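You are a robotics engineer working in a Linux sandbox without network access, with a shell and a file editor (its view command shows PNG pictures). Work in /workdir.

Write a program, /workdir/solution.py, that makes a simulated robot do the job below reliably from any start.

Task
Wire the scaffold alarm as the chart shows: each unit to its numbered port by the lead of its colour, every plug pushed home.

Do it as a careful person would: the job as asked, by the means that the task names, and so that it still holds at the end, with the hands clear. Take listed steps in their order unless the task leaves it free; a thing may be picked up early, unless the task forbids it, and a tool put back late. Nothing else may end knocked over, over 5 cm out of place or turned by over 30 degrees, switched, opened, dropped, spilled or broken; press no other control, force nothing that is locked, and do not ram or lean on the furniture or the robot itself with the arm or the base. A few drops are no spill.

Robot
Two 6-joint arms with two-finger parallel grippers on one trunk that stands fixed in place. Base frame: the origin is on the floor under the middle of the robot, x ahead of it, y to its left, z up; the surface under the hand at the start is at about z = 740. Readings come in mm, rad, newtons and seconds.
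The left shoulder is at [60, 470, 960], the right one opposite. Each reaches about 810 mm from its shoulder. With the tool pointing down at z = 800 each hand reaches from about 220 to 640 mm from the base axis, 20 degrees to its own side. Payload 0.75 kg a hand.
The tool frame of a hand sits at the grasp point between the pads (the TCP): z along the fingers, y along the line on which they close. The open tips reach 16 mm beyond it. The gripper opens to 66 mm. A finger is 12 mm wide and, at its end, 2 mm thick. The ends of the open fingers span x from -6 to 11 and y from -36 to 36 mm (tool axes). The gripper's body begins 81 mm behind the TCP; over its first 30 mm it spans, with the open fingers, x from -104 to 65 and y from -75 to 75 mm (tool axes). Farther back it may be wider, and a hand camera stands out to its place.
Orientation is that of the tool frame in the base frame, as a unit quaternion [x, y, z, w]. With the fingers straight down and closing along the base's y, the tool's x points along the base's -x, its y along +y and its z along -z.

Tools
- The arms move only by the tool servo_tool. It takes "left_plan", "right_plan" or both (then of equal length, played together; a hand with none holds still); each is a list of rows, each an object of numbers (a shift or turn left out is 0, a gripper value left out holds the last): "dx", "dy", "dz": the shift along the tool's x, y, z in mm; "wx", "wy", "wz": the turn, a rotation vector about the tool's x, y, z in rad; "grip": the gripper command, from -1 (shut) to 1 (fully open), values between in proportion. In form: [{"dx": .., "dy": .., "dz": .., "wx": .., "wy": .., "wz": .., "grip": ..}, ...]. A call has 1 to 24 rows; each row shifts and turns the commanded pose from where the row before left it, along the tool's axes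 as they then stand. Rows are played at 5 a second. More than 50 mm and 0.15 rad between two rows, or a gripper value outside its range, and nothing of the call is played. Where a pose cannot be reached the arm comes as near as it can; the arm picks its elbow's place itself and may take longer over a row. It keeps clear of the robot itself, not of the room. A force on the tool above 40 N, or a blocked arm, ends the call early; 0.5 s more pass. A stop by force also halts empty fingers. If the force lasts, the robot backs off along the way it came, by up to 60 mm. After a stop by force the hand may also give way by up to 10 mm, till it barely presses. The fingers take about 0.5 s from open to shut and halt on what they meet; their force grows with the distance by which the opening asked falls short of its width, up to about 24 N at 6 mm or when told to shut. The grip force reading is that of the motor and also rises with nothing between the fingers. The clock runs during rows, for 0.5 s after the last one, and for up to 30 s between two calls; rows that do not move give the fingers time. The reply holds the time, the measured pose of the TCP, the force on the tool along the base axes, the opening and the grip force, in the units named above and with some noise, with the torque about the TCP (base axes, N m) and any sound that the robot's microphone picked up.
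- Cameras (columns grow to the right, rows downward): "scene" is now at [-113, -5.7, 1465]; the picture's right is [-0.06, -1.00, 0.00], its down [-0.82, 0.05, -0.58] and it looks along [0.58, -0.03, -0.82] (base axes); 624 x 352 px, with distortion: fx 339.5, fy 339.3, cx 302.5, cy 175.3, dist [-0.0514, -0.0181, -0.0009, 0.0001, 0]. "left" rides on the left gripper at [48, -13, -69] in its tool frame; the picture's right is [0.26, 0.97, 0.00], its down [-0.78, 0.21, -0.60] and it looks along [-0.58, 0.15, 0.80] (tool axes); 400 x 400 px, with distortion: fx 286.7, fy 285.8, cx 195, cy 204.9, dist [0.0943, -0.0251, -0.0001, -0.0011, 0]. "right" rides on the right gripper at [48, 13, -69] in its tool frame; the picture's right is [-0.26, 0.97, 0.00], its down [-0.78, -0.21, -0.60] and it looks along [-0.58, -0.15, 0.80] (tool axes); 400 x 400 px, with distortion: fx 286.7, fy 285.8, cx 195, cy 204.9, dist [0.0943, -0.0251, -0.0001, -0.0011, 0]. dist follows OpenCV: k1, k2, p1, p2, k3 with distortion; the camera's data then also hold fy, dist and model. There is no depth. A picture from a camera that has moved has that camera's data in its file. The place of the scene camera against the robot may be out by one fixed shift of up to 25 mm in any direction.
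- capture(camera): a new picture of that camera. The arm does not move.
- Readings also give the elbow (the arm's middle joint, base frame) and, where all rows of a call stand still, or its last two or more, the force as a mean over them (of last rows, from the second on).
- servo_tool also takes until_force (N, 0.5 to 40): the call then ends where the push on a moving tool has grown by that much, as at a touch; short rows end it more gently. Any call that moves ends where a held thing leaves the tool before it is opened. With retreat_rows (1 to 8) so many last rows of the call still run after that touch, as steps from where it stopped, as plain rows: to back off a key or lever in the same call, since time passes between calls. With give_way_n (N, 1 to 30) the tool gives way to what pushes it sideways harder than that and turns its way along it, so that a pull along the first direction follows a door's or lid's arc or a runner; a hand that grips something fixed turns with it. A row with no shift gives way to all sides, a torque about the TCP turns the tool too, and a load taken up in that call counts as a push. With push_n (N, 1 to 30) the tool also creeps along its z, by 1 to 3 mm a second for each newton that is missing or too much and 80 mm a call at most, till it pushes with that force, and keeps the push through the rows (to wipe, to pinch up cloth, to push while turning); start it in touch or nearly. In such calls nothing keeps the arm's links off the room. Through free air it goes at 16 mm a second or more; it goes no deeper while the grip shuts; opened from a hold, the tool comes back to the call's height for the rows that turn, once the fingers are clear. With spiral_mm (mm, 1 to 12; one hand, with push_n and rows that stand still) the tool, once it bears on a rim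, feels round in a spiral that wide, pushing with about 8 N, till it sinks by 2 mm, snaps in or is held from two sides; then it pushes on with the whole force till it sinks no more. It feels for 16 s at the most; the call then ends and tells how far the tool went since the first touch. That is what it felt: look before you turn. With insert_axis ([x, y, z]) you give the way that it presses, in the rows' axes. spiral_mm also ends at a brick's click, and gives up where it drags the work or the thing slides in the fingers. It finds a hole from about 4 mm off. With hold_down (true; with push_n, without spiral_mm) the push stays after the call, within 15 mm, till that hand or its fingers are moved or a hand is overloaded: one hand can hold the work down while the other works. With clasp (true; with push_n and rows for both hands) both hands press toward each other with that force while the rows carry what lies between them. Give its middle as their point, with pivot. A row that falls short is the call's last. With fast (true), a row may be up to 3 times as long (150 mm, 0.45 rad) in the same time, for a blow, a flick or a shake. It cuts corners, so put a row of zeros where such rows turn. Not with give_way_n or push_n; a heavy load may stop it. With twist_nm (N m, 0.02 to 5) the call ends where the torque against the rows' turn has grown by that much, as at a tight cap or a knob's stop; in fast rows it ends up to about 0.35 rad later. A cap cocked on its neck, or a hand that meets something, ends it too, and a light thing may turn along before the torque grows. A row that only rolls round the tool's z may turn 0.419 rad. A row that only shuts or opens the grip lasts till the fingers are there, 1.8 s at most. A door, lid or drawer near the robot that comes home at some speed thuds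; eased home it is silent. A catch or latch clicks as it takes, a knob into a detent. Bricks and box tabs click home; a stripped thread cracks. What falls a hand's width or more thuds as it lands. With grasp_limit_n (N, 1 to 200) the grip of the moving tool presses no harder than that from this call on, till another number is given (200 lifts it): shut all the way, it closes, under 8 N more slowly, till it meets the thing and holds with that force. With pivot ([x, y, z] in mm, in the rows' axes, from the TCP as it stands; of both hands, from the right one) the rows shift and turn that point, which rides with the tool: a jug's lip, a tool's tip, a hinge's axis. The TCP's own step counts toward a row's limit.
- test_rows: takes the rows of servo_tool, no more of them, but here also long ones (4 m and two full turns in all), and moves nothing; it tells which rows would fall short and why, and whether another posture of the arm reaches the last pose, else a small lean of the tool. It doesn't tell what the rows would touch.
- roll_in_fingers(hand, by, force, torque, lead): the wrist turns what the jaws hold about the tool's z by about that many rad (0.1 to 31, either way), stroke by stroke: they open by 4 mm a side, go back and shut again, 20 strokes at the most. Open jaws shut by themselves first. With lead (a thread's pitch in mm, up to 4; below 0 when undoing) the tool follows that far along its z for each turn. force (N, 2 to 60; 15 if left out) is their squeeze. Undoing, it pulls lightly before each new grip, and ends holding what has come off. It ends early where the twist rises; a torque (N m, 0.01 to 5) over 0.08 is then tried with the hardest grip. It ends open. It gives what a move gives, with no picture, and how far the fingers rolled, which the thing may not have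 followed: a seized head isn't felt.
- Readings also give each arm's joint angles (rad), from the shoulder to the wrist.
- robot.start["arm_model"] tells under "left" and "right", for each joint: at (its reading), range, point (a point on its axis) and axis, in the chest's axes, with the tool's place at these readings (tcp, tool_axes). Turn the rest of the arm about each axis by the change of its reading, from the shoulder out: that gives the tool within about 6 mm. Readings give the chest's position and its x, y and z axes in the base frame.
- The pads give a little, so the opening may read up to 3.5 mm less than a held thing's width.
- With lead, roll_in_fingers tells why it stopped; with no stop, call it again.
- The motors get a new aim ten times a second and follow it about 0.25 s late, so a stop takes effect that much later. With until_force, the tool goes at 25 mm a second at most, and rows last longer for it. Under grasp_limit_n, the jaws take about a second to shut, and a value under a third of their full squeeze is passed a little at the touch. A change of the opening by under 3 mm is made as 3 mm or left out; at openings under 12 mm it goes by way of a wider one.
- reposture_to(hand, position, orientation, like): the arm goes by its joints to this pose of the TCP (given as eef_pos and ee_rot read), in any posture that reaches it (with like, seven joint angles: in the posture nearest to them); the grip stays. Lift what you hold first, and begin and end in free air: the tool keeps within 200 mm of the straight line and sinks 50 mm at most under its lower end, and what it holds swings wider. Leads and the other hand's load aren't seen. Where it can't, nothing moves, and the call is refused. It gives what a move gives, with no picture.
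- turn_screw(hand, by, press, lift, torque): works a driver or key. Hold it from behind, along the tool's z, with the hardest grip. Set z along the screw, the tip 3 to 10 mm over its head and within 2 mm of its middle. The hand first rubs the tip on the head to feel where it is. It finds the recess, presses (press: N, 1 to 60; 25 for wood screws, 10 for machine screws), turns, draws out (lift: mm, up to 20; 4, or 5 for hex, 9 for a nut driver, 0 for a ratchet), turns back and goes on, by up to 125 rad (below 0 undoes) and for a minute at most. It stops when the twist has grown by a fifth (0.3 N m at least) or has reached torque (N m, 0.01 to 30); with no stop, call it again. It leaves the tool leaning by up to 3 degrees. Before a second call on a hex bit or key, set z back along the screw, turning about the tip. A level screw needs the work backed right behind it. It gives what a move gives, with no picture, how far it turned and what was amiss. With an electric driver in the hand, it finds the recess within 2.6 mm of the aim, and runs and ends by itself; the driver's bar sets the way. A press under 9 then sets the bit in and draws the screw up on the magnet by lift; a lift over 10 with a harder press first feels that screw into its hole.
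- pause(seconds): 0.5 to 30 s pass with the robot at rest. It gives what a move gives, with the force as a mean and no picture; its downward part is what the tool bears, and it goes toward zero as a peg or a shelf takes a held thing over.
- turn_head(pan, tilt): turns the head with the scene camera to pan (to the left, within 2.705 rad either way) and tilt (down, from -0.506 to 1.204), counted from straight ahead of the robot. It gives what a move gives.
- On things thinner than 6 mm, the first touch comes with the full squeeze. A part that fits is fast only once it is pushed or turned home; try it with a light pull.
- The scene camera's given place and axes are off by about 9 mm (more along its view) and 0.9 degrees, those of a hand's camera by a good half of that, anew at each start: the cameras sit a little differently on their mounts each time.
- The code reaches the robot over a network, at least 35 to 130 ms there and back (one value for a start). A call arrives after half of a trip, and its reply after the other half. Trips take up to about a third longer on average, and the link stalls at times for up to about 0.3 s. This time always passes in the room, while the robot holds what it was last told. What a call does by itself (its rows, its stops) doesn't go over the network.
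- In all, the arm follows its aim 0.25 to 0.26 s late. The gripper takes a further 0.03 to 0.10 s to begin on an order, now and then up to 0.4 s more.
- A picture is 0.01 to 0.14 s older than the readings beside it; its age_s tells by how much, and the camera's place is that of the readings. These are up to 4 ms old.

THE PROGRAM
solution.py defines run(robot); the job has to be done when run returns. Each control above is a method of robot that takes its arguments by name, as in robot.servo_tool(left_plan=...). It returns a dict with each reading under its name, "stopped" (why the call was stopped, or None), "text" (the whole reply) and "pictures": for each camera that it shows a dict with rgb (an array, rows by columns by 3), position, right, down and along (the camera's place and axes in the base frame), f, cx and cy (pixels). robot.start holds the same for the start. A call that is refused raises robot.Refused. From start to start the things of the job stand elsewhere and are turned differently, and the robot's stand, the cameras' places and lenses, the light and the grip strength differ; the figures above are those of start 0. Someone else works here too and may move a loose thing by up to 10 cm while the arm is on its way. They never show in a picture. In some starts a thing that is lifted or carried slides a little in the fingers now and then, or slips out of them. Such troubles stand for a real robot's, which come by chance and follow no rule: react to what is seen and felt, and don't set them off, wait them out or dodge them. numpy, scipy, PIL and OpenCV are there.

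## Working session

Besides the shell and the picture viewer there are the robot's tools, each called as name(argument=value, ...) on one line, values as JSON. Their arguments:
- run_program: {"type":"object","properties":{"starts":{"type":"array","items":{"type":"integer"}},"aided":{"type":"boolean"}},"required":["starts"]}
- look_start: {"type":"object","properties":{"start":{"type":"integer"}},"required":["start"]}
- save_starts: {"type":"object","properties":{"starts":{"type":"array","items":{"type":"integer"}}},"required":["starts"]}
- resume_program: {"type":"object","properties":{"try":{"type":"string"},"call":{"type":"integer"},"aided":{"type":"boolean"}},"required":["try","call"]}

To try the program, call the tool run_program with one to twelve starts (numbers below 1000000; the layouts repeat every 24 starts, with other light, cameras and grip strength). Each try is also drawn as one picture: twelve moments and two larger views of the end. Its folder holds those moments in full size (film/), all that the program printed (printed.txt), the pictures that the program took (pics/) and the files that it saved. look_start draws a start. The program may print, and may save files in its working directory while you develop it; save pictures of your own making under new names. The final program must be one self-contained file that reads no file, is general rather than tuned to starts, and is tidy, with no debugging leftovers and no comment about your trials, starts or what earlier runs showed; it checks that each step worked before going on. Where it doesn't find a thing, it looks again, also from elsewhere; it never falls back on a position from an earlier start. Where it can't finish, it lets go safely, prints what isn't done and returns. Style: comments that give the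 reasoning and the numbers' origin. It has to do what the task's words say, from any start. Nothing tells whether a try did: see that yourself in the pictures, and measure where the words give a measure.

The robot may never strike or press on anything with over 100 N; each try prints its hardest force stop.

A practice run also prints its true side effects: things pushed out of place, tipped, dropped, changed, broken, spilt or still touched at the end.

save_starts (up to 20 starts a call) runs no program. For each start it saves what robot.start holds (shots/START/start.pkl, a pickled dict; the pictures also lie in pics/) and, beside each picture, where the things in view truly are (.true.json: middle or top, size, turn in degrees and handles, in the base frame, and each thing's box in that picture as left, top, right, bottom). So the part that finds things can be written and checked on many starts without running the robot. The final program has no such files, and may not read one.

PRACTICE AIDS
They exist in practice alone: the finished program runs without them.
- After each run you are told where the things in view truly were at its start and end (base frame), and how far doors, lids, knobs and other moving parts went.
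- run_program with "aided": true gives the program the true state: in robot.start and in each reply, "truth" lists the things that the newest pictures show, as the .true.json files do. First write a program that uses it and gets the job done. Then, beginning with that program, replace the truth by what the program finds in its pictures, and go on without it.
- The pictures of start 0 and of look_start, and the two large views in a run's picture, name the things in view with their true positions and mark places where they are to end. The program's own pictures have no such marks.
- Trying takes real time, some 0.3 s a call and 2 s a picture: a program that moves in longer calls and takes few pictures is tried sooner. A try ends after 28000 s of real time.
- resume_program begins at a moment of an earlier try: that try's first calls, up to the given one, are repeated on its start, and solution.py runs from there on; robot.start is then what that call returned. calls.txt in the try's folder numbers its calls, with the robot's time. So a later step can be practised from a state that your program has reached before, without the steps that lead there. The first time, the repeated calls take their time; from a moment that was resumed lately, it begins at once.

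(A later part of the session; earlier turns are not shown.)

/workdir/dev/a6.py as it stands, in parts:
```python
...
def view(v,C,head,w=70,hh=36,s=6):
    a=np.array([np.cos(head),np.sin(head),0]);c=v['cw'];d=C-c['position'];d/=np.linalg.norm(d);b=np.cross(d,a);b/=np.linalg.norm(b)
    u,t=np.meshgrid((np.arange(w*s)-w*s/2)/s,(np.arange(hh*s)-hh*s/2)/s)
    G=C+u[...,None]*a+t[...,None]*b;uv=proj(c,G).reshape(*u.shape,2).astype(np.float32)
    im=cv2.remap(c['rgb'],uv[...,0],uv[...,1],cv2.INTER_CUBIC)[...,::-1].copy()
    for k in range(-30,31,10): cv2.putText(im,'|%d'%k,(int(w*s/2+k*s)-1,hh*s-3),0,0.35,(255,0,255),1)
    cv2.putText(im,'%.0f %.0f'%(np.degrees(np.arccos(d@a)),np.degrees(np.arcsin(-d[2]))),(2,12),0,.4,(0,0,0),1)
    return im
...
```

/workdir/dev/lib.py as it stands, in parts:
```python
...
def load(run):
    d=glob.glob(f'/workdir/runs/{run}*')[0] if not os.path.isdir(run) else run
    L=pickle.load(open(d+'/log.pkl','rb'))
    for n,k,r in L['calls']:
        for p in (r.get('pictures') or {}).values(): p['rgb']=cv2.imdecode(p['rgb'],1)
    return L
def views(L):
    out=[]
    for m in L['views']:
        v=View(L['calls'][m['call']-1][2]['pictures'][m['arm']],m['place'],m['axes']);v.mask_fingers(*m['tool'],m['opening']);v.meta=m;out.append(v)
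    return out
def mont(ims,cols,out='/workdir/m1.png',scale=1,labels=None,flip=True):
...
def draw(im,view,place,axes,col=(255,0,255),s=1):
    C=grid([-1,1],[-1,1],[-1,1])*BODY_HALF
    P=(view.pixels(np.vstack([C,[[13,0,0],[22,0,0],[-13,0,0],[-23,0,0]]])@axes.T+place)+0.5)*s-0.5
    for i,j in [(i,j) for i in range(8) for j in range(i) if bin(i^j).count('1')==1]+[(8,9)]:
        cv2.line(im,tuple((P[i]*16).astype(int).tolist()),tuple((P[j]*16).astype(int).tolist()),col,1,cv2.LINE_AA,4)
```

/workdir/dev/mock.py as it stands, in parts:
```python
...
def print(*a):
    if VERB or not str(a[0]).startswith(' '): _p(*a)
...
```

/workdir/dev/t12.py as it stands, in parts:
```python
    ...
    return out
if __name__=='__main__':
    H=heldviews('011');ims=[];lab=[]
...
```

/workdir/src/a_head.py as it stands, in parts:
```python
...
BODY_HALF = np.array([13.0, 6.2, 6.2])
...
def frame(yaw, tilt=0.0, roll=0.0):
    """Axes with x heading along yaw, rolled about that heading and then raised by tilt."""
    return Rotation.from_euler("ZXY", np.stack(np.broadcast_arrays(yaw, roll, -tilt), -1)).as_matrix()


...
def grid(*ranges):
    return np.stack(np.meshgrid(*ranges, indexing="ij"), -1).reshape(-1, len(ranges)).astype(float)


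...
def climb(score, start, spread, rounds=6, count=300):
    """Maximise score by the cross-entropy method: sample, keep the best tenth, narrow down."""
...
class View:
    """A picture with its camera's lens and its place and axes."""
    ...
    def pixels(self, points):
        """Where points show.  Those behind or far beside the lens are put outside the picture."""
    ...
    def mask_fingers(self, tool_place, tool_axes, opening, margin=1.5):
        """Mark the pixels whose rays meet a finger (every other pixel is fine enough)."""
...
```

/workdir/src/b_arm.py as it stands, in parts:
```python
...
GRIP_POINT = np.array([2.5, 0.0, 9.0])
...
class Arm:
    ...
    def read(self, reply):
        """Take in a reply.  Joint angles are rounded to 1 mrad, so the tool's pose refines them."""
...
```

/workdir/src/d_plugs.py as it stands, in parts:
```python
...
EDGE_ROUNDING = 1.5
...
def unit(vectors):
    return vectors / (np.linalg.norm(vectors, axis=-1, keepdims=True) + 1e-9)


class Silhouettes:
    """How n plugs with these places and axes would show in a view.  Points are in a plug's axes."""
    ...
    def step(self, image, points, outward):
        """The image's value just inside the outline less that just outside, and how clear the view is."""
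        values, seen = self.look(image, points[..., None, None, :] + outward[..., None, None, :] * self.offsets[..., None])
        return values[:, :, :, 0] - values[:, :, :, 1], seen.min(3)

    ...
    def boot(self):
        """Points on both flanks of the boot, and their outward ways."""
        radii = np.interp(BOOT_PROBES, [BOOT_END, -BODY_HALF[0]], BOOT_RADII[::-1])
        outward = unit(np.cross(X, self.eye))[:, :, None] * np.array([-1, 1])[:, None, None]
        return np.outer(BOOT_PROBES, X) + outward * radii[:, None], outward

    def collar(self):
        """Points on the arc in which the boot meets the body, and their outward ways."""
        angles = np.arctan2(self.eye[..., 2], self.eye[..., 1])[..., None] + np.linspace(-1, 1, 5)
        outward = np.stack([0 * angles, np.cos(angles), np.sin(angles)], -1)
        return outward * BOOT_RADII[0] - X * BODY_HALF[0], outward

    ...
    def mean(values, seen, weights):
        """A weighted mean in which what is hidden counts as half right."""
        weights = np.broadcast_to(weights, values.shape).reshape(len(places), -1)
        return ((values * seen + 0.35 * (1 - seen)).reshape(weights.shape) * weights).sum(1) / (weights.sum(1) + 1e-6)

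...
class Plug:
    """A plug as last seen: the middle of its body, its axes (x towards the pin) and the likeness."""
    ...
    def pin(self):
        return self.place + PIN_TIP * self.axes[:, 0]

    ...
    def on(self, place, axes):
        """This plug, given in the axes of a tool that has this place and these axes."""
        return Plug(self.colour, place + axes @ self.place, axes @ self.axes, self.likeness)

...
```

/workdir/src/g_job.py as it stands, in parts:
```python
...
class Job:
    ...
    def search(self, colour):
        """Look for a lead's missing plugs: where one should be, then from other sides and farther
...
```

View /workdir/m1.png

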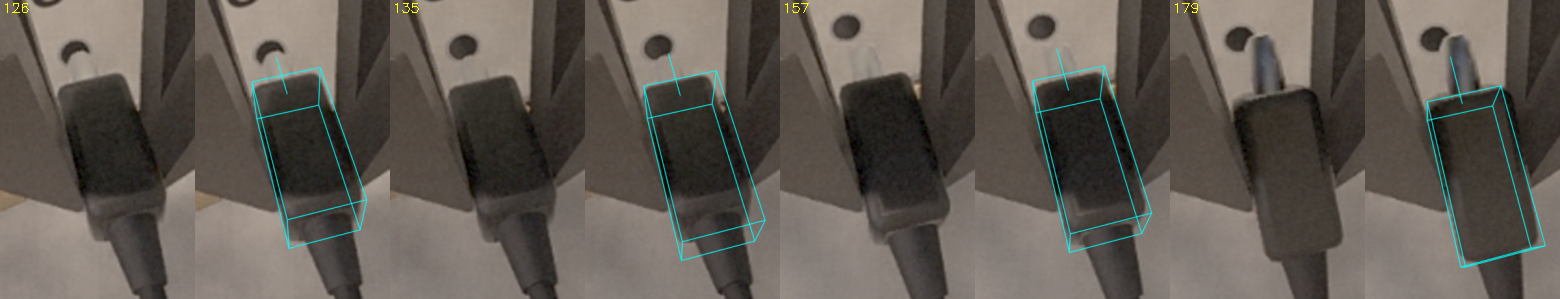

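```bash
cd /workdir && cat dev/t27.py; for r in 014_start112 016_start145 016_start146 016_start150 016_start162 016_start163 016_start166 020_start145; do echo == $r; grep -E "PLUG|held" runs/$r/dbg.txt | awk '/PLUG/{c=$3" "$4" "$5} /held/{for(i=1;i<=NF;i++) if($i=="pitch"){p=$(i+1);l=$(i+2)}; printf "%s:%s(%s) ", substr(c,1,3), p, l}'; echo; done
```

```text
# one line per plug attempt: t27.py RUNPREFIX
import re,glob,sys,numpy as np
def nums(s): return [float(x) for x in re.findall(r'-?\d+\.?\d*',s)]
for d in sorted(glob.glob(f'runs/{sys.argv[1]}*')):
    print(d);out='';F=[]
    for line in open(d+'/dbg.txt'):
        n=line.split(']')[0][1:];b=re.findall(r'\[(.*?)\]',line)
        if 'PLUG' in line:
            m=re.search(r'PLUG (\w+) ([A-Z]+|port \d) \[(.*?)\] (-?\d+) \S+ (left|right) cost (\S+)',line);g=nums(b[2]);p=nums(m[3])
            if 'w' in out.split('|')[-1]: print(out)
            out=f'{n:>4} {m[1][:3]} {m[2][:7]:7s} {m[5][0]} ({p[0]:.0f},{p[1]:.0f},{p[2]:.0f}) {m[4]} c{float(m[6]):.1f} s{(g[0]-int(m[4])+180)%360-180:.0f} t{g[1]:.0f} r{g[2]:.0f}{"" if "rest None" in line else " STAGE"} |'
        elif '  width' in line: out+=f' w{nums(line)[1]}'
        elif '  lifted' in line: out+=f' lift{nums(line)[1]}'
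        elif '  held' in line: g=nums(b[2]);p=nums(b[1]);out+=f" held({p[0]:.0f},{p[2]:.0f},{re.search(r'pitch (-?\d+)',line)[1]}) g({g[0]:.0f},{g[2]:.0f})";F=[]
        elif '  near' in line and 'slant' in line and nums(line)[-1]: out+=f' slant{nums(line)[-1]:.0f}'
        elif '  work' in line: F.append((nums(line)[1],'snap' in line,'stopped' in line))
        elif m:=re.search(r'  (home|jammed|missed) ',line): out+=f' {m[1][:4]}@{([f for f,s,_ in F if s] or [max(f for f,_,_ in F)])[0]:.0f}'+'!'*sum(x[2] for x in F)
        elif 'put down' in line: out+=' put'+b[1]
        elif re.match(r'\[\d+\] [A-Z][a-z]',line): print(out);out='';print('    ',line.strip()[:110])
    print(out)
== 014_start112
pur:-1(0.67) pur:0(0.65) gre:-1(0.7) gre:0(0.72) ora:-1(0.79) ora:1(0.83) bla:-4(0.45) bla:0(0.44) bla:0(0.59) red:-1(0.73) red:1(0.81) whi:1(0.66) whi:0(0.67) whi:0(0.7) blu:0(0.69) blu:0(0.75) yel:0(0.85) yel:-1(0.81) 
== 016_start145
pur:1(0.63) pur:0(0.64) pur:0(0.65) ora:-1(0.78) ora:1(0.83) ora:0(0.85) bla:13(0.55) bla:0(0.53) bla:1(0.57) red:1(0.81) red:-2(0.76) gre:0(0.67) gre:1(0.69) blu:0(0.77) blu:0(0.76) yel:1(0.82) yel:0(0.81) whi:2(0.69) whi:0(0.66) gre:-2(0.72) 
== 016_start146
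ora:0(0.8) ora:0(0.79) whi:0(0.6) whi:0(0.61) whi:0(0.71) whi:1(0.7) pur:-1(0.69) pur:-1(0.67) red:-1(0.78) red:-1(0.78) red:2(0.78) bla:-1(0.58) bla:1(0.53) blu:-1(0.74) blu:0(0.73) blu:-1(0.72) blu:0(0.73) gre:-1(0.73) gre:-1(0.7) gre:-2(0.72) yel:-1(0.87) yel:1(0.87) 
== 016_start150
pur:1(0.61) pur:0(0.62) ora:0(0.78) ora:1(0.79) blu:-1(0.72) blu:3(0.69) blu:0(0.72) red:-1(0.66) red:-1(0.71) red:1(0.78) bla:-2(0.55) bla:-3(0.5) gre:-1(0.62) gre:0(0.66) yel:-1(0.81) yel:1(0.84) whi:1(0.65) whi:-2(0.61) gre:1(0.63) gre:-1(0.59) gre:-3(0.65) gre:0(0.62) 
== 016_start162
ora:-1(0.8) ora:0(0.83) pur:16(0.61) pur:0(0.64) pur:-7(0.6) pur:-1(0.62) red:1(0.81) red:-1(0.76) bla:0(0.44) bla:2(0.5) gre:0(0.7) gre:-5(0.67) gre:0(0.67) whi:0(0.61) whi:0(0.61) whi:1(0.67) blu:0(0.73) yel:2(0.78) yel:-4(0.83) yel:0(0.78) yel:4(0.81) yel:-4(0.8) 
== 016_start163
pur:-1(0.61) pur:0(0.61) ora:-1(0.79) ora:0(0.8) ora:0(0.8) ora:0(0.81) ora:0(0.81) blu:1(0.76) blu:3(0.74) red:0(0.85) red:-1(0.8) bla:0(0.4) bla:0(0.47) gre:13(0.7) gre:-3(0.62) yel:1(0.78) yel:0(0.78) yel:0(0.79) whi:0(0.68) whi:0(0.6) 
== 016_start166
ora:0(0.78) pur:0(0.55) pur:1(0.61) red:1(0.79) red:1(0.79) red:-4(0.78) red:-7(0.8) bla:0(0.44) bla:0(0.4) 
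== 020_start145
pur:0(0.68) pur:-2(0.66) pur:0(0.66) ora:0(0.8) ora:2(0.83) bla:3(0.48) bla:1(0.45) bla:-1(0.44) bla:-2(0.35) red:-1(0.77) red:1(0.8) gre:0(0.7) gre:-1(0.46) blu:0(0.78) blu:0(0.72) yel:1(0.81) yel:0(0.85) whi:2(0.71) whi:2(0.68) bla:-2(0.53) bla:-1(0.54) 
```

```bash
cd /workdir && cat > dev/t32.py <<'E'
# per push: pin estimate at each force step
import re,glob,sys
def nums(s): return [float(x) for x in re.findall(r'-?\d+\.?\d*',s)]
for d in sorted(glob.glob(f'runs/{sys.argv[1]}*')):
    W=[];near=None
    for line in open(d+'/dbg.txt'):
        b=re.findall(r'\[(.*?)\]',line)
        if 'PLUG' in line: col=line.split()[2][:3]
        if '  near' in line: W=[]
        if '  work' in line and nums(line)[1]>=0: W.append((nums(line)[1],nums(b[1]),'snap' in line))
        if m:=re.search(r'  (home|jammed|missed) ',line):
            if W:
                p0=W[0][1]
                print(line.split()[0],col,m[1][:4],' '.join(f"{f:.0f}:{p[0]:.1f}/{p[1]-p0[1]:.0f}/{p[2]-p0[2]:.0f}{'*'*s}" for f,p,s in W[:8]))
            W=[]
E
python dev/t32.py 020; python dev/t32.py 019
```

```text
[22] pur home 0:0.9/0/0 3:3.5/-0/0 7:5.9/0/0 12:6.6/-0/0 18:8.3/-0/0* 18:8.5/-0/0*
[44] pur miss 0:-1.5/0/0 3:-1.5/-0/-0 7:-1.4/-0/-0
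[56] pur home 0:0.7/0/0 3:1.9/0/0 7:2.9/-0/-0 12:3.5/-0/0 18:6.2/-0/0* 18:7.8/-0/0*
[83] ora home 0:0.8/0/0 3:2.7/0/0 7:4.1/0/-0 12:4.6/0/0 18:7.4/0/0 22:10.2/0/0* 22:10.3/0/-0*
[110] ora home 0:0.9/0/0 3:2.9/-0/-0 7:3.4/-0/-0 12:5.6/-0/-0 18:6.0/-0/-0 22:10.1/0/-0* 22:10.1/0/-0*
[133] bla miss 0:0.5/0/0 3:1.2/0/-1 7:1.3/0/-1
[148] bla jamm 0:-1.0/0/0 3:0.6/0/-2 7:1.4/0/-2 12:1.5/0/-2 18:1.6/0/-2 22:2.3/0/-3 24:2.9/1/-4 29:3.1/1/-5
[174] bla jamm 0:1.3/0/0 3:3.2/-1/0 7:3.3/-1/0 12:3.3/-1/0 18:3.8/-0/0 22:6.1/0/-4 24:7.3/-0/-6 29:9.3/-0/-7
[193] bla jamm 0:1.1/0/0 3:7.5/-4/2 7:10.6/-7/3 12:10.7/-7/2 18:11.0/-7/2 22:11.1/-5/-0 24:11.8/-7/-5 29:12.1/-7/-6
[226] red home 0:1.4/0/0 3:3.8/0/-0 7:4.4/0/0 12:6.8/0/0 18:9.4/-0/-0* 18:9.6/-0/-0*
[253] red home 0:1.4/0/0 3:3.6/-0/0 7:4.6/-0/-0 12:5.7/0/-0 18:9.0/0/0* 18:9.7/0/0*
[295] gre home 0:1.8/0/0 3:3.2/-0/0 7:4.7/-0/0 12:5.5/-0/0 18:6.5/-0/0 22:10.8/-0/0* 22:11.0/0/0*
[323] gre home 0:1.0/0/0 3:2.2/-0/-0 7:3.2/0/-0 12:4.3/-0/-0 18:7.6/-0/0* 18:9.1/-0/0*
[351] blu home 0:1.1/0/0 3:2.9/-0/0 7:4.0/0/0 12:4.8/-0/-0 18:7.0/-0/0 22:9.8/-0/0* 22:9.8/-0/0*
[379] blu home 0:2.1/0/0 3:3.3/0/-0 7:4.6/0/-0 12:5.1/0/0 18:5.9/-0/-0 22:10.6/0/0* 22:10.6/-0/0*
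[410] yel home 0:0.8/0/0 3:2.9/-1/0 7:4.5/-1/0 12:5.9/-1/0 18:9.0/-2/1* 18:9.7/-2/0*
[436] yel home 0:-0.1/0/0 3:-0.0/0/-0 7:2.9/-0/0 12:5.6/-0/0 18:8.2/-1/1* 18:8.3/-0/1*
[466] whi home 0:1.1/0/0 3:2.6/0/-0 7:3.3/0/-0 12:4.6/-0/-0 18:5.4/0/-0 22:10.0/0/0* 22:10.1/0/0*
[493] whi home 0:0.2/0/0 3:0.9/-0/0 7:2.4/-0/0 12:3.8/0/0 18:7.2/0/0* 18:7.4/0/0*
[524] bla miss 0:-1.9/0/0 3:-1.7/0/-1 7:-1.7/0/-1
[537] bla home 0:0.2/0/0 3:1.5/0/0 7:2.2/0/0 12:3.2/0/-0 18:5.3/0/0 22:8.1/0/0* 22:8.2/0/0*Traceback (most recent call last):
  File "/workdir/dev/t32.py", line 14, in <module>
    print(line.split()[0],col,m[1][:4],' '.join(f"{f:.0f}:{p[0]:.1f}/{p[1]-p0[1]:.0f}/{p[2]-p0[2]:.0f}{'*'*s}" for f,p,s in W[:8]))
                          ^^^
NameError: name 'col' is not defined
```

```bash
cd /workdir
cat > dev/t33.py <<'E'
# collect held views into one pickle
exec(open('dev/lib.py').read())
out=[]
for run in ['014_start112','016_start145','016_start146','016_start150','016_start162','016_start163','016_start166','020_start145']:
    L=load(run);V=views(L)
    for v in V:
        m=v.meta
        if 'held' in m:
            out.append(dict(run=run,pic=L['calls'][m['call']-1][2]['pictures'][m['arm']],m=m))
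pickle.dump(out,open('dev/held.pkl','wb'));print(len(out))
E
python dev/t33.py
cat > dev/t34.py <<'E'
exec(open('dev/lib.py').read())
D=[d for d in pickle.load(open('dev/held.pkl','rb')) if d['m']['held'][0]=='black']
ims=[];lab=[]
for d in D:
    m=d['m'];v=View(d['pic'],m['place'],m['axes']);P,R=m['tool'];c,p,a=m['held']
    im=cv2.resize(np.clip(v.rgb,0,255).astype(np.uint8),None,fx=3,fy=3,interpolation=cv2.INTER_CUBIC);im=(255*(im/255.)**0.55).astype(np.uint8)
    if len(sys.argv)>1: draw(im,v,P+R@p,R@a,(0,255,255),3)
    u=v.pixels((P+R@GRIP_POINT)[None])[0].astype(int)*3
    ims.append(im[u[1]-230:u[1]+170,u[0]-110:u[0]+110]);lab.append(d['run'][-3:]+' '+str(m['call']))
mont(ims,11,scale=0.62,labels=lab)
E
python dev/t34.py
```

```text
154
```

View /workdir/m1.png

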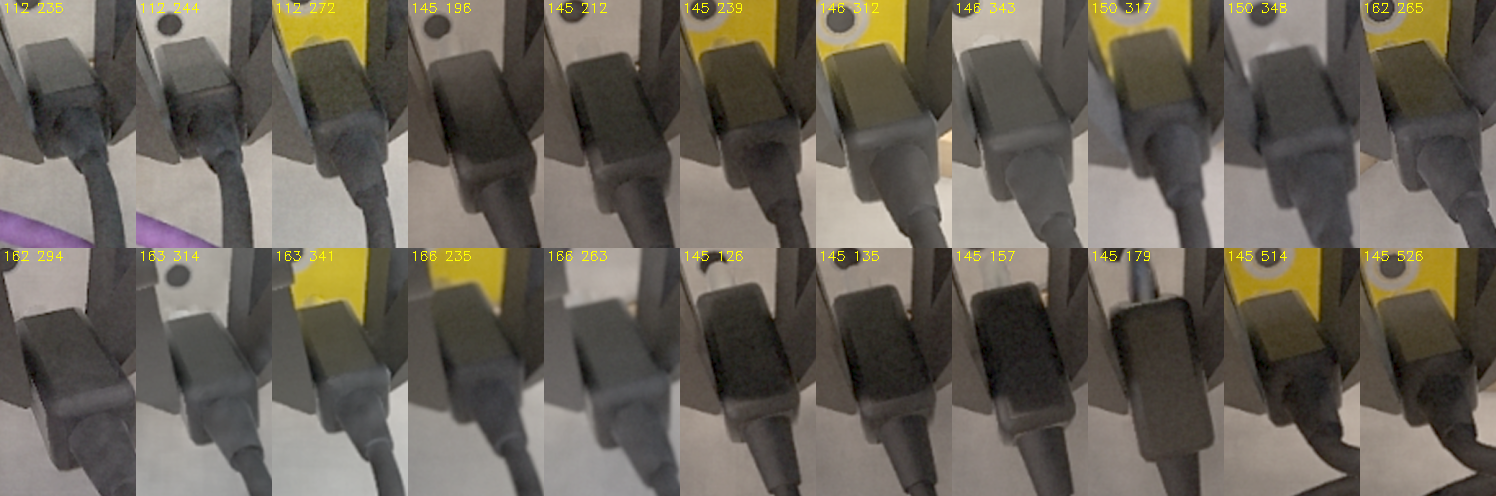

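```bash
cd /workdir && cat > dev/t35.py <<'E'
exec(open('dev/lib.py').read())
def crease(self):
    """Points on the edge between the rear and the top face"""
    core = BODY_HALF - EDGE_ROUNDING
    middle = core*[-1,0,1] + EDGE_ROUNDING*0.707*np.array([-1,0,1])
    outward = unit(np.cross(Y, self.eye - middle))
    return (middle + np.outer(np.linspace(-0.8,0.8,5), core*Y))[None,None], outward[:,:,None]
Silhouettes.crease=crease
def fit2(view, plug, scale=0.7, wc=0.15, prior=0.05, wide=2.0):
    image = np.log(cv2.GaussianBlur(view.rgb, (0, 0), 0.7) + 25)
    image = 2 * image - 1.2 * image.mean(2, keepdims=True)
    doubt = np.array([2.5, 1.0, 1.2, 0.07])
    def placed(values):
        return plug.place + values[:, :3] @ plug.axes.T, plug.axes @ frame(0.0, values[:, 3])
    def likeness(values):
        plugs = Silhouettes(view, *placed(values))
        def edges(points, outward, s=scale):
            return np.tanh(np.linalg.norm(plugs.step(image, points, outward)[0].mean(2), axis=-1) / s) @ [0.65, 0.35]
        points, outward, shares = plugs.body()
        shares = np.minimum(shares, 5.0)
        body = (edges(points, outward) * shares).sum(1) / shares.sum(1)
        p,o=plugs.crease()
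        return (1-wc)*(0.65 * body + 0.15 * edges(*plugs.boot()).mean(1) + 0.2 * edges(*plugs.collar())[:, 0])+wc*edges(p,o*wide)[:,0]
    def score(values):
        return likeness(values) - prior * np.log1p(((values / doubt) ** 2).sum(1))
    slips = grid(np.arange(-10.5, 11, 1.5), [-1, 0, 1], np.arange(-7, 7.5, 1.0), np.arange(-0.42, 0.8, 0.07))
    starts = slips[np.argsort(-np.concatenate([score(part) for part in np.array_split(slips, 8)]))[:2]]
    best, _ = max((climb(score, start, 0.5 * doubt, 6, 200) for start in (np.zeros(4), *starts)), key=lambda fit: fit[1])
    places, axes = placed(best[None])
    return Plug(plug.colour, places[0], axes[0], likeness(best[None])[0]), best
if __name__=='__main__':
    D=[d for d in pickle.load(open('dev/held.pkl','rb')) if d['m']['held'][0]=='black']
    g126=[d for d in D if d['m']['call']==126][0]['m']['guess']
    ims=[];lab=[]
    for d in D:
        m=d['m'];v=View(d['pic'],m['place'],m['axes']);v.mask_fingers(*m['tool'],m['opening'],0.0)
        g=Plug('black',*(g126 if m['call'] in(135,157,179) else m['guess'])).on(*m['tool'])
        s=f"{d['run'][-3:]} {m['call']}"
        for kw in eval(sys.argv[1]):
            p,b=fit2(v,g,**kw);s+=f" | {b[0]:4.1f} {b[1]:4.1f} {b[2]:4.1f} {np.degrees(b[3]):3.0f} {p.likeness:.2f}"
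        print(s)
        im=cv2.resize(np.clip(v.rgb,0,255).astype(np.uint8),None,fx=3,fy=3,interpolation=cv2.INTER_CUBIC);im=(255*(im/255.)**0.55).astype(np.uint8)
        draw(im,v,p.place,p.axes,(0,255,255),3);P,R=m['tool']
        u=v.pixels((P+R@GRIP_POINT)[None])[0].astype(int)*3
        ims.append(im[u[1]-230:u[1]+170,u[0]-110:u[0]+110]);lab.append(d['run'][-3:]+' '+str(m['call']))
    mont(ims,11,scale=0.62,labels=lab)
E
time python dev/t35.py "[dict(wc=0),dict(wc=0.15),dict(wc=0,scale=0.3),dict(wc=0.2,scale=0.3)]"
```

```text
112 235 |  3.6 -0.9  1.1  -4 0.45 |  3.7 -0.9  1.0  -3 0.43 |  3.2 -0.8  1.3  -5 0.72 |  3.5 -0.8  1.0  -3 0.69
112 244 |  0.4  0.2 -0.3   0 0.43 |  0.2  0.2 -0.2   1 0.43 |  1.7  0.9  0.1  -2 0.75 |  1.4  0.9 -0.0  -1 0.74
112 272 |  0.9 -0.3  0.1  -0 0.59 |  0.9 -0.3  0.1  -1 0.55 |  0.9 -0.2  0.1  -1 0.83 |  0.8 -0.3  0.2  -2 0.81
145 196 | -0.8 -0.2 -1.5  14 0.56 | -1.2 -0.1 -1.2  12 0.52 | -1.1 -0.2 -1.4  12 0.78 | -1.5 -0.1 -1.1  11 0.75
145 212 |  0.2  0.1 -0.5   1 0.53 |  0.1  0.1 -0.3  -0 0.48 |  0.1 -0.0 -0.2  -0 0.76 |  0.2 -0.0 -0.1  -1 0.72
145 239 | -0.4  0.1 -0.1   1 0.57 | -0.3  0.2 -0.1  -0 0.51 | -0.3 -0.3 -0.3   1 0.83 | -0.3  0.3  0.1  -0 0.74
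146 312 | -0.1  0.5 -0.4  -1 0.58 |  0.0  0.5 -0.3  -2 0.55 | -0.1  0.5 -0.0  -1 0.80 | -0.1  0.5  0.1  -2 0.80
146 343 |  1.1  0.4 -0.1   1 0.53 |  0.9  0.4 -0.1   1 0.50 |  1.4  0.5  0.4  -3 0.77 |  1.0  0.4 -0.1   1 0.70
150 317 |  1.9 -0.6  0.2  -2 0.55 |  1.6 -0.6  0.4  -4 0.53 |  2.0 -0.6  0.4  -2 0.79 |  1.8 -0.6  0.5  -4 0.80
150 348 | -0.2 -0.7  0.4  -3 0.50 | -0.4 -0.7 -0.0   1 0.45 | -0.2 -0.8  0.5  -3 0.78 | -0.3 -0.8  0.6  -4 0.74
162 265 |  1.1  0.2 -0.0   0 0.44 |  1.0  0.2  0.0  -0 0.40 |  1.0  0.1  0.0   0 0.69 |  1.1  0.1  0.1  -1 0.64
162 294 | -2.8 -0.4 -0.7   2 0.49 | -2.7 -0.5 -0.8   2 0.50 | -2.7 -0.5 -0.9   1 0.71 | -2.7 -0.6 -0.6   3 0.74
163 314 | -0.8  0.3 -1.1   0 0.40 | -0.8  0.3 -1.1   1 0.37 | -0.3  0.8 -0.7  -3 0.64 | -0.4  0.8 -0.6  -4 0.61
163 341 | -1.1  0.4 -0.6   0 0.47 | -1.0  0.4 -0.5  -1 0.43 | -0.9  0.1 -0.5   1 0.69 | -1.3 -0.7  0.1  -0 0.71
166 235 |  0.3  0.2 -0.2   0 0.44 |  0.2  0.2 -0.1  -0 0.40 |  0.3  0.3 -0.1  -0 0.67 |  0.3  0.2 -0.2  -1 0.63
166 263 | -1.4 -0.0 -0.5  -0 0.40 | -1.5 -0.1 -0.6   0 0.39 | -0.9  0.2 -0.2  -3 0.61 | -1.4 -0.0 -0.5   1 0.60
145 126 |  0.0 -0.0 -0.1   3 0.48 | -0.0  0.3 -0.5   9 0.52 | -0.4 -0.1  0.0   2 0.72 |  0.7 -0.2 -1.1  11 0.78
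145 135 | -0.3  0.0 -0.1   2 0.42 | -0.3  0.4 -0.5   7 0.46 | -0.3  0.0 -0.2   1 0.67 |  0.5 -0.1 -1.0   9 0.74
145 157 |  0.6 -0.4  0.3   1 0.44 |  0.6 -0.4  0.2   1 0.38 |  0.6 -0.3  0.2   1 0.64 |  0.3 -0.1 -1.4  16 0.73
145 179 | -3.7 -0.2 -0.9   0 0.36 | -4.0 -0.3 -0.7   0 0.32 | -3.1 -0.1 -2.9  51 0.79 | -3.1  0.1 -3.3  43 0.71
145 514 | -1.6  0.0 -1.4  -1 0.53 |  8.5  0.3  7.4  -6 0.70 | -1.6  0.0 -1.3  -1 0.78 | -1.4  0.2 -1.1  -2 0.76
145 526 |  0.2  0.3 -0.5  -1 0.54 |  0.3  0.3 -0.4  -2 0.51 |  0.5  0.4  0.1   2 0.81 |  0.5  0.4  0.2   1 0.77
real	1m0.290s
user	0m55.959s
sys	0m4.648s
```

View /workdir/m1.png

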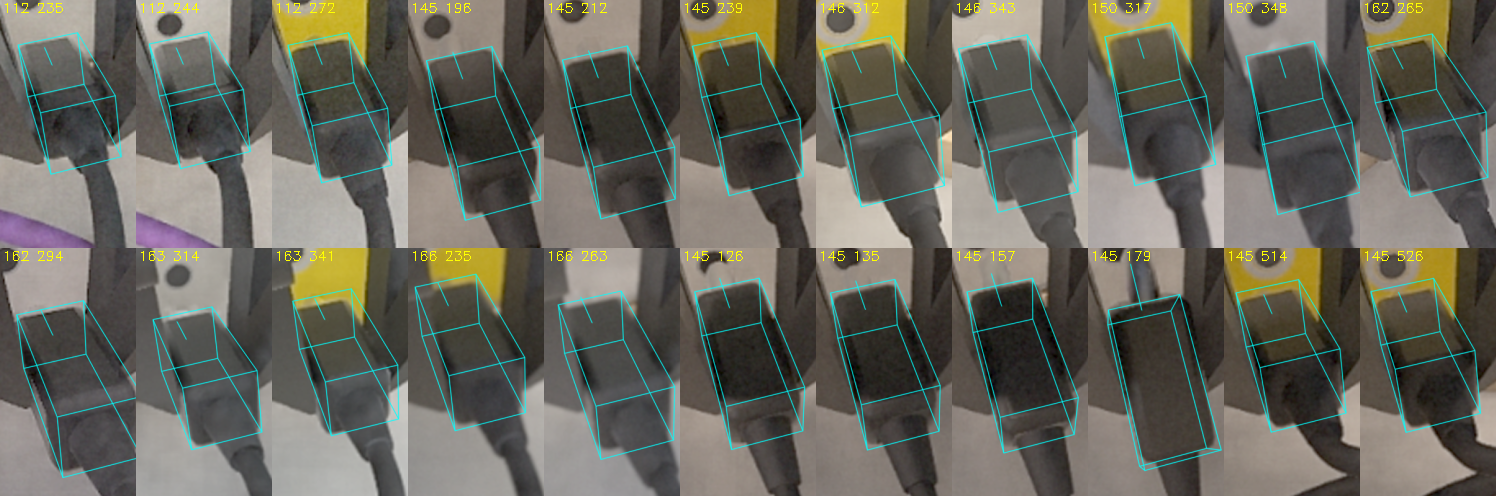

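```bash
cd /workdir && cat > dev/t36.py <<'E'
src=open('dev/t35.py').read().split("if __name__")[0];exec(src)
D=[d for d in pickle.load(open('dev/held.pkl','rb')) if d['m']['held'][0]!='black'][int(sys.argv[2])::2]
KW=eval(sys.argv[1]);R=[]
for d in D:
    m=d['m'];v=View(d['pic'],m['place'],m['axes']);v.mask_fingers(*m['tool'],m['opening'],0.0)
    g=Plug('black',*m['guess']).on(*m['tool']);old=Plug(*m['held']).on(*m['tool'])
    s=f"{d['run'][-3:]} {m['call']} {m['held'][0][:3]} old {((old.pin()-g.pin())@g.axes).round(1)} {np.degrees(np.arcsin(old.axes[:,0]@g.axes[:,2])):.0f}";r=[]
    for kw in KW:
        p,b=fit2(v,g,**kw);e=(p.pin()-old.pin())@g.axes;r.append(np.r_[e,p.likeness]);s+=f" | {e[0]:4.1f} {e[1]:4.1f} {e[2]:4.1f} {np.degrees(b[3]):3.0f} {p.likeness:.2f}"
    R.append(r)
    if np.abs(np.array(r)[:,:3]).max()>1.0: print(s)
R=np.array(R);print('mean',R.mean(0),'\nsd',R.std(0),R[:,:,3].min(0))
E
for k in 0 1; do python dev/t36.py "[dict(wc=0.15,scale=0.6),dict(wc=0.2,scale=0.35)]" $k > /tmp/o$k & done; wait; cat /tmp/o0 /tmp/o1
```

```text
112 182 ora old [-0.6  0.6 -0.5] -1 | -1.5  0.0  0.6   1 0.80 | -1.8 -0.1  0.4   0 0.93
112 299 red old [-1.   0.4 -0.8] -1 | -0.0  0.0 -0.3  -2 0.71 | -1.7  0.0  0.7   1 0.89
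112 354 whi old [-1.8  0.5  0.4] 1 |  0.5 -0.0 -0.3   0 0.63 | -2.5 -0.2  1.2   3 0.83
145 465 yel old [ 0.9 -0.1  0.1] -0 | -0.0  0.1  0.3   0 0.79 | -1.4  0.1 -0.0   0 0.88
145 522 whi old [ 0.1 -0.1  0.1] -0 | -0.1  0.0  0.2   0 0.63 | -0.9 -0.1  1.1   3 0.77
146 115 whi old [-1.6 -0.5 -0.4] 0 |  0.0  0.0  0.2   1 0.59 | -1.4 -0.2  0.6   2 0.76
146 149 whi old [-1.7 -0.6 -0.1] 0 | -0.0  0.0  0.3   1 0.67 | -0.5  0.1  1.2   4 0.82
146 247 red old [-3.2 -0.2 -2.3] -1 | -0.0  0.1  0.6   1 0.77 | -0.1  0.1  1.0   2 0.88
146 395 blu old [-2.  -0.3 -1.3] -0 | -0.0  0.0 -0.3  -2 0.70 | -1.9 -0.1  0.7   1 0.88
146 420 blu old [ 0. -0.  0.] 0 |  0.2 -0.0 -0.2  -1 0.70 | -1.5  0.0  0.3   2 0.86
150 116 ora old [-0.3 -0.9 -0.3] -0 | -0.1  0.1  0.3   1 0.76 | -2.5 -0.1  1.2   3 0.90
150 259 red old [ 0.3 -0.  -0.3] -1 |  0.1  0.0 -0.1  -1 0.69 | -1.5 -0.0  0.5   1 0.87
150 507 whi old [-0.  -1.1  0.7] 1 |  0.1  0.0 -0.2   1 0.61 | -2.8 -0.3  0.9   2 0.79
162 166 pur old [ 1.3 -0.1 -1.9] -7 | -0.6 -0.5  1.3  -3 0.58 | -0.6 -0.5  1.2  -3 0.76
162 211 red old [-1.3 -0.5 -0.2] 1 | -0.1  0.1  0.4   2 0.78 | -0.1  0.2  1.2   4 0.90
162 403 whi old [-0.1 -0.1  0.3] 0 | -0.0  0.0  0.1   1 0.59 | -1.1 -0.1 -0.3   1 0.76
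162 451 blu old [-1.2 -0.4 -0.6] 0 | -0.1  0.0  0.3   1 0.74 | -0.2  0.1  1.0   3 0.88
163 408 gre old [-1.5  0.1 -2.3] -3 | -0.7 -0.3  1.2   0 0.63 | -0.7 -0.3  1.4   0 0.80
163 662 whi old [-1.  -0.3 -0.4] -0 | -0.3 -0.0  0.3   0 0.64 | -1.4 -0.4  1.3   2 0.80
166 217 red old [-8.2 -0.1 -5. ] -7 | -0.9 -0.3  0.1  -8 0.76 |  1.5  0.5  0.6  -2 0.88
145 37 pur old [ 1.6  0.1 -0.7] -2 | -0.1  0.0  0.1  -2 0.65 | -1.3 -0.1  0.8   0 0.78
145 455 whi old [3.4 0.1 3. ] 2 |  0.2  0.0 -0.1   2 0.68 | -2.4 -0.2 -2.0   1 0.74
mean [[-0.08 -0.01  0.19  0.71]
 [-0.46 -0.02  0.39  0.84]] 
sd [[0.27 0.08 0.3  0.07]
 [0.81 0.16 0.58 0.06]] [0.58 0.74]
112 208 ora old [-1.   0.4  0.4] 1 | -0.0  0.0  0.3   2 0.80 | -1.4 -0.1  0.1   2 0.94
112 363 whi old [-0.4 -0.   0.2] 0 | -0.1 -0.0  0.1   1 0.66 | -1.7 -0.1  0.7   2 0.83
112 472 yel old [-0.3 -0.2  0.1] 0 | -0.9 -0.2  0.5   3 0.86 | -1.1 -0.2  0.3   2 0.96
145 153 ora old [1.9 0.1 1.4] 1 | -0.0 -0.1 -0.0   1 0.83 | -1.2  0.1 -0.5   1 0.90
146 124 whi old [-0.1 -0.1 -0.1] 0 | -0.1  0.0  0.2   1 0.60 | -1.3 -0.1  0.7   2 0.75
146 370 blu old [-1.3 -0.2 -1.3] -1 | -0.2 -0.0  0.6   1 0.72 | -1.8 -0.1  0.8   1 0.87
146 411 blu old [-0.   0.2 -0.4] -1 | -0.2 -0.0  0.5   1 0.69 | -1.3  0.0  0.5   1 0.86
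146 548 yel old [-0.4  0.5 -0.3] 1 |  0.1 -0.1  0.4   2 0.85 | -1.7  0.1  0.2   2 0.95
150 197 blu old [-0.2 -1.   0.9] 3 | -0.1  0.1  0.3   4 0.68 | -0.0  0.2  1.3   7 0.84
150 535 whi old [-2.6 -1.  -1.7] -2 |  0.1  0.1  0.3  -1 0.59 | -1.2 -0.2  1.4   1 0.75
162 339 gre old [-0.1  0.  -1.9] -5 | -0.4 -0.2  1.1  -1 0.64 | -0.4 -0.2  1.3  -1 0.81
162 394 whi old [-0.5 -0.9  0. ] -0 |  0.1  0.1  0.2   0 0.60 | -0.6 -0.1  1.1   3 0.76
163 691 whi old [ 0.6 -0.3  0.2] -0 | -2.3 -0.3 -0.9  -1 0.61 | -2.2 -0.4 -1.2  -2 0.79
166 202 red old [ 0.3  0.  -1.3] -4 | -0.2  0.2  0.8  -1 0.74 | -0.2  0.1  1.1  -1 0.89
145 99 ora old [2.2 0.2 2.4] 2 |  0.2  0.1 -0.7   2 0.79 | -2.9 -0.2 -2.9  -1 0.87
145 313 gre old [ 1.2 -0.2 -0.4] -1 | -0.0 -0.1  0.2  -1 0.46 | -2.7 -0.3  1.8   3 0.67
mean [[-0.09 -0.01  0.11  0.71]
 [-0.38 -0.03  0.18  0.84]] 
sd [[0.32 0.07 0.31 0.08]
 [0.74 0.13 0.7  0.06]] [0.46 0.67]
```

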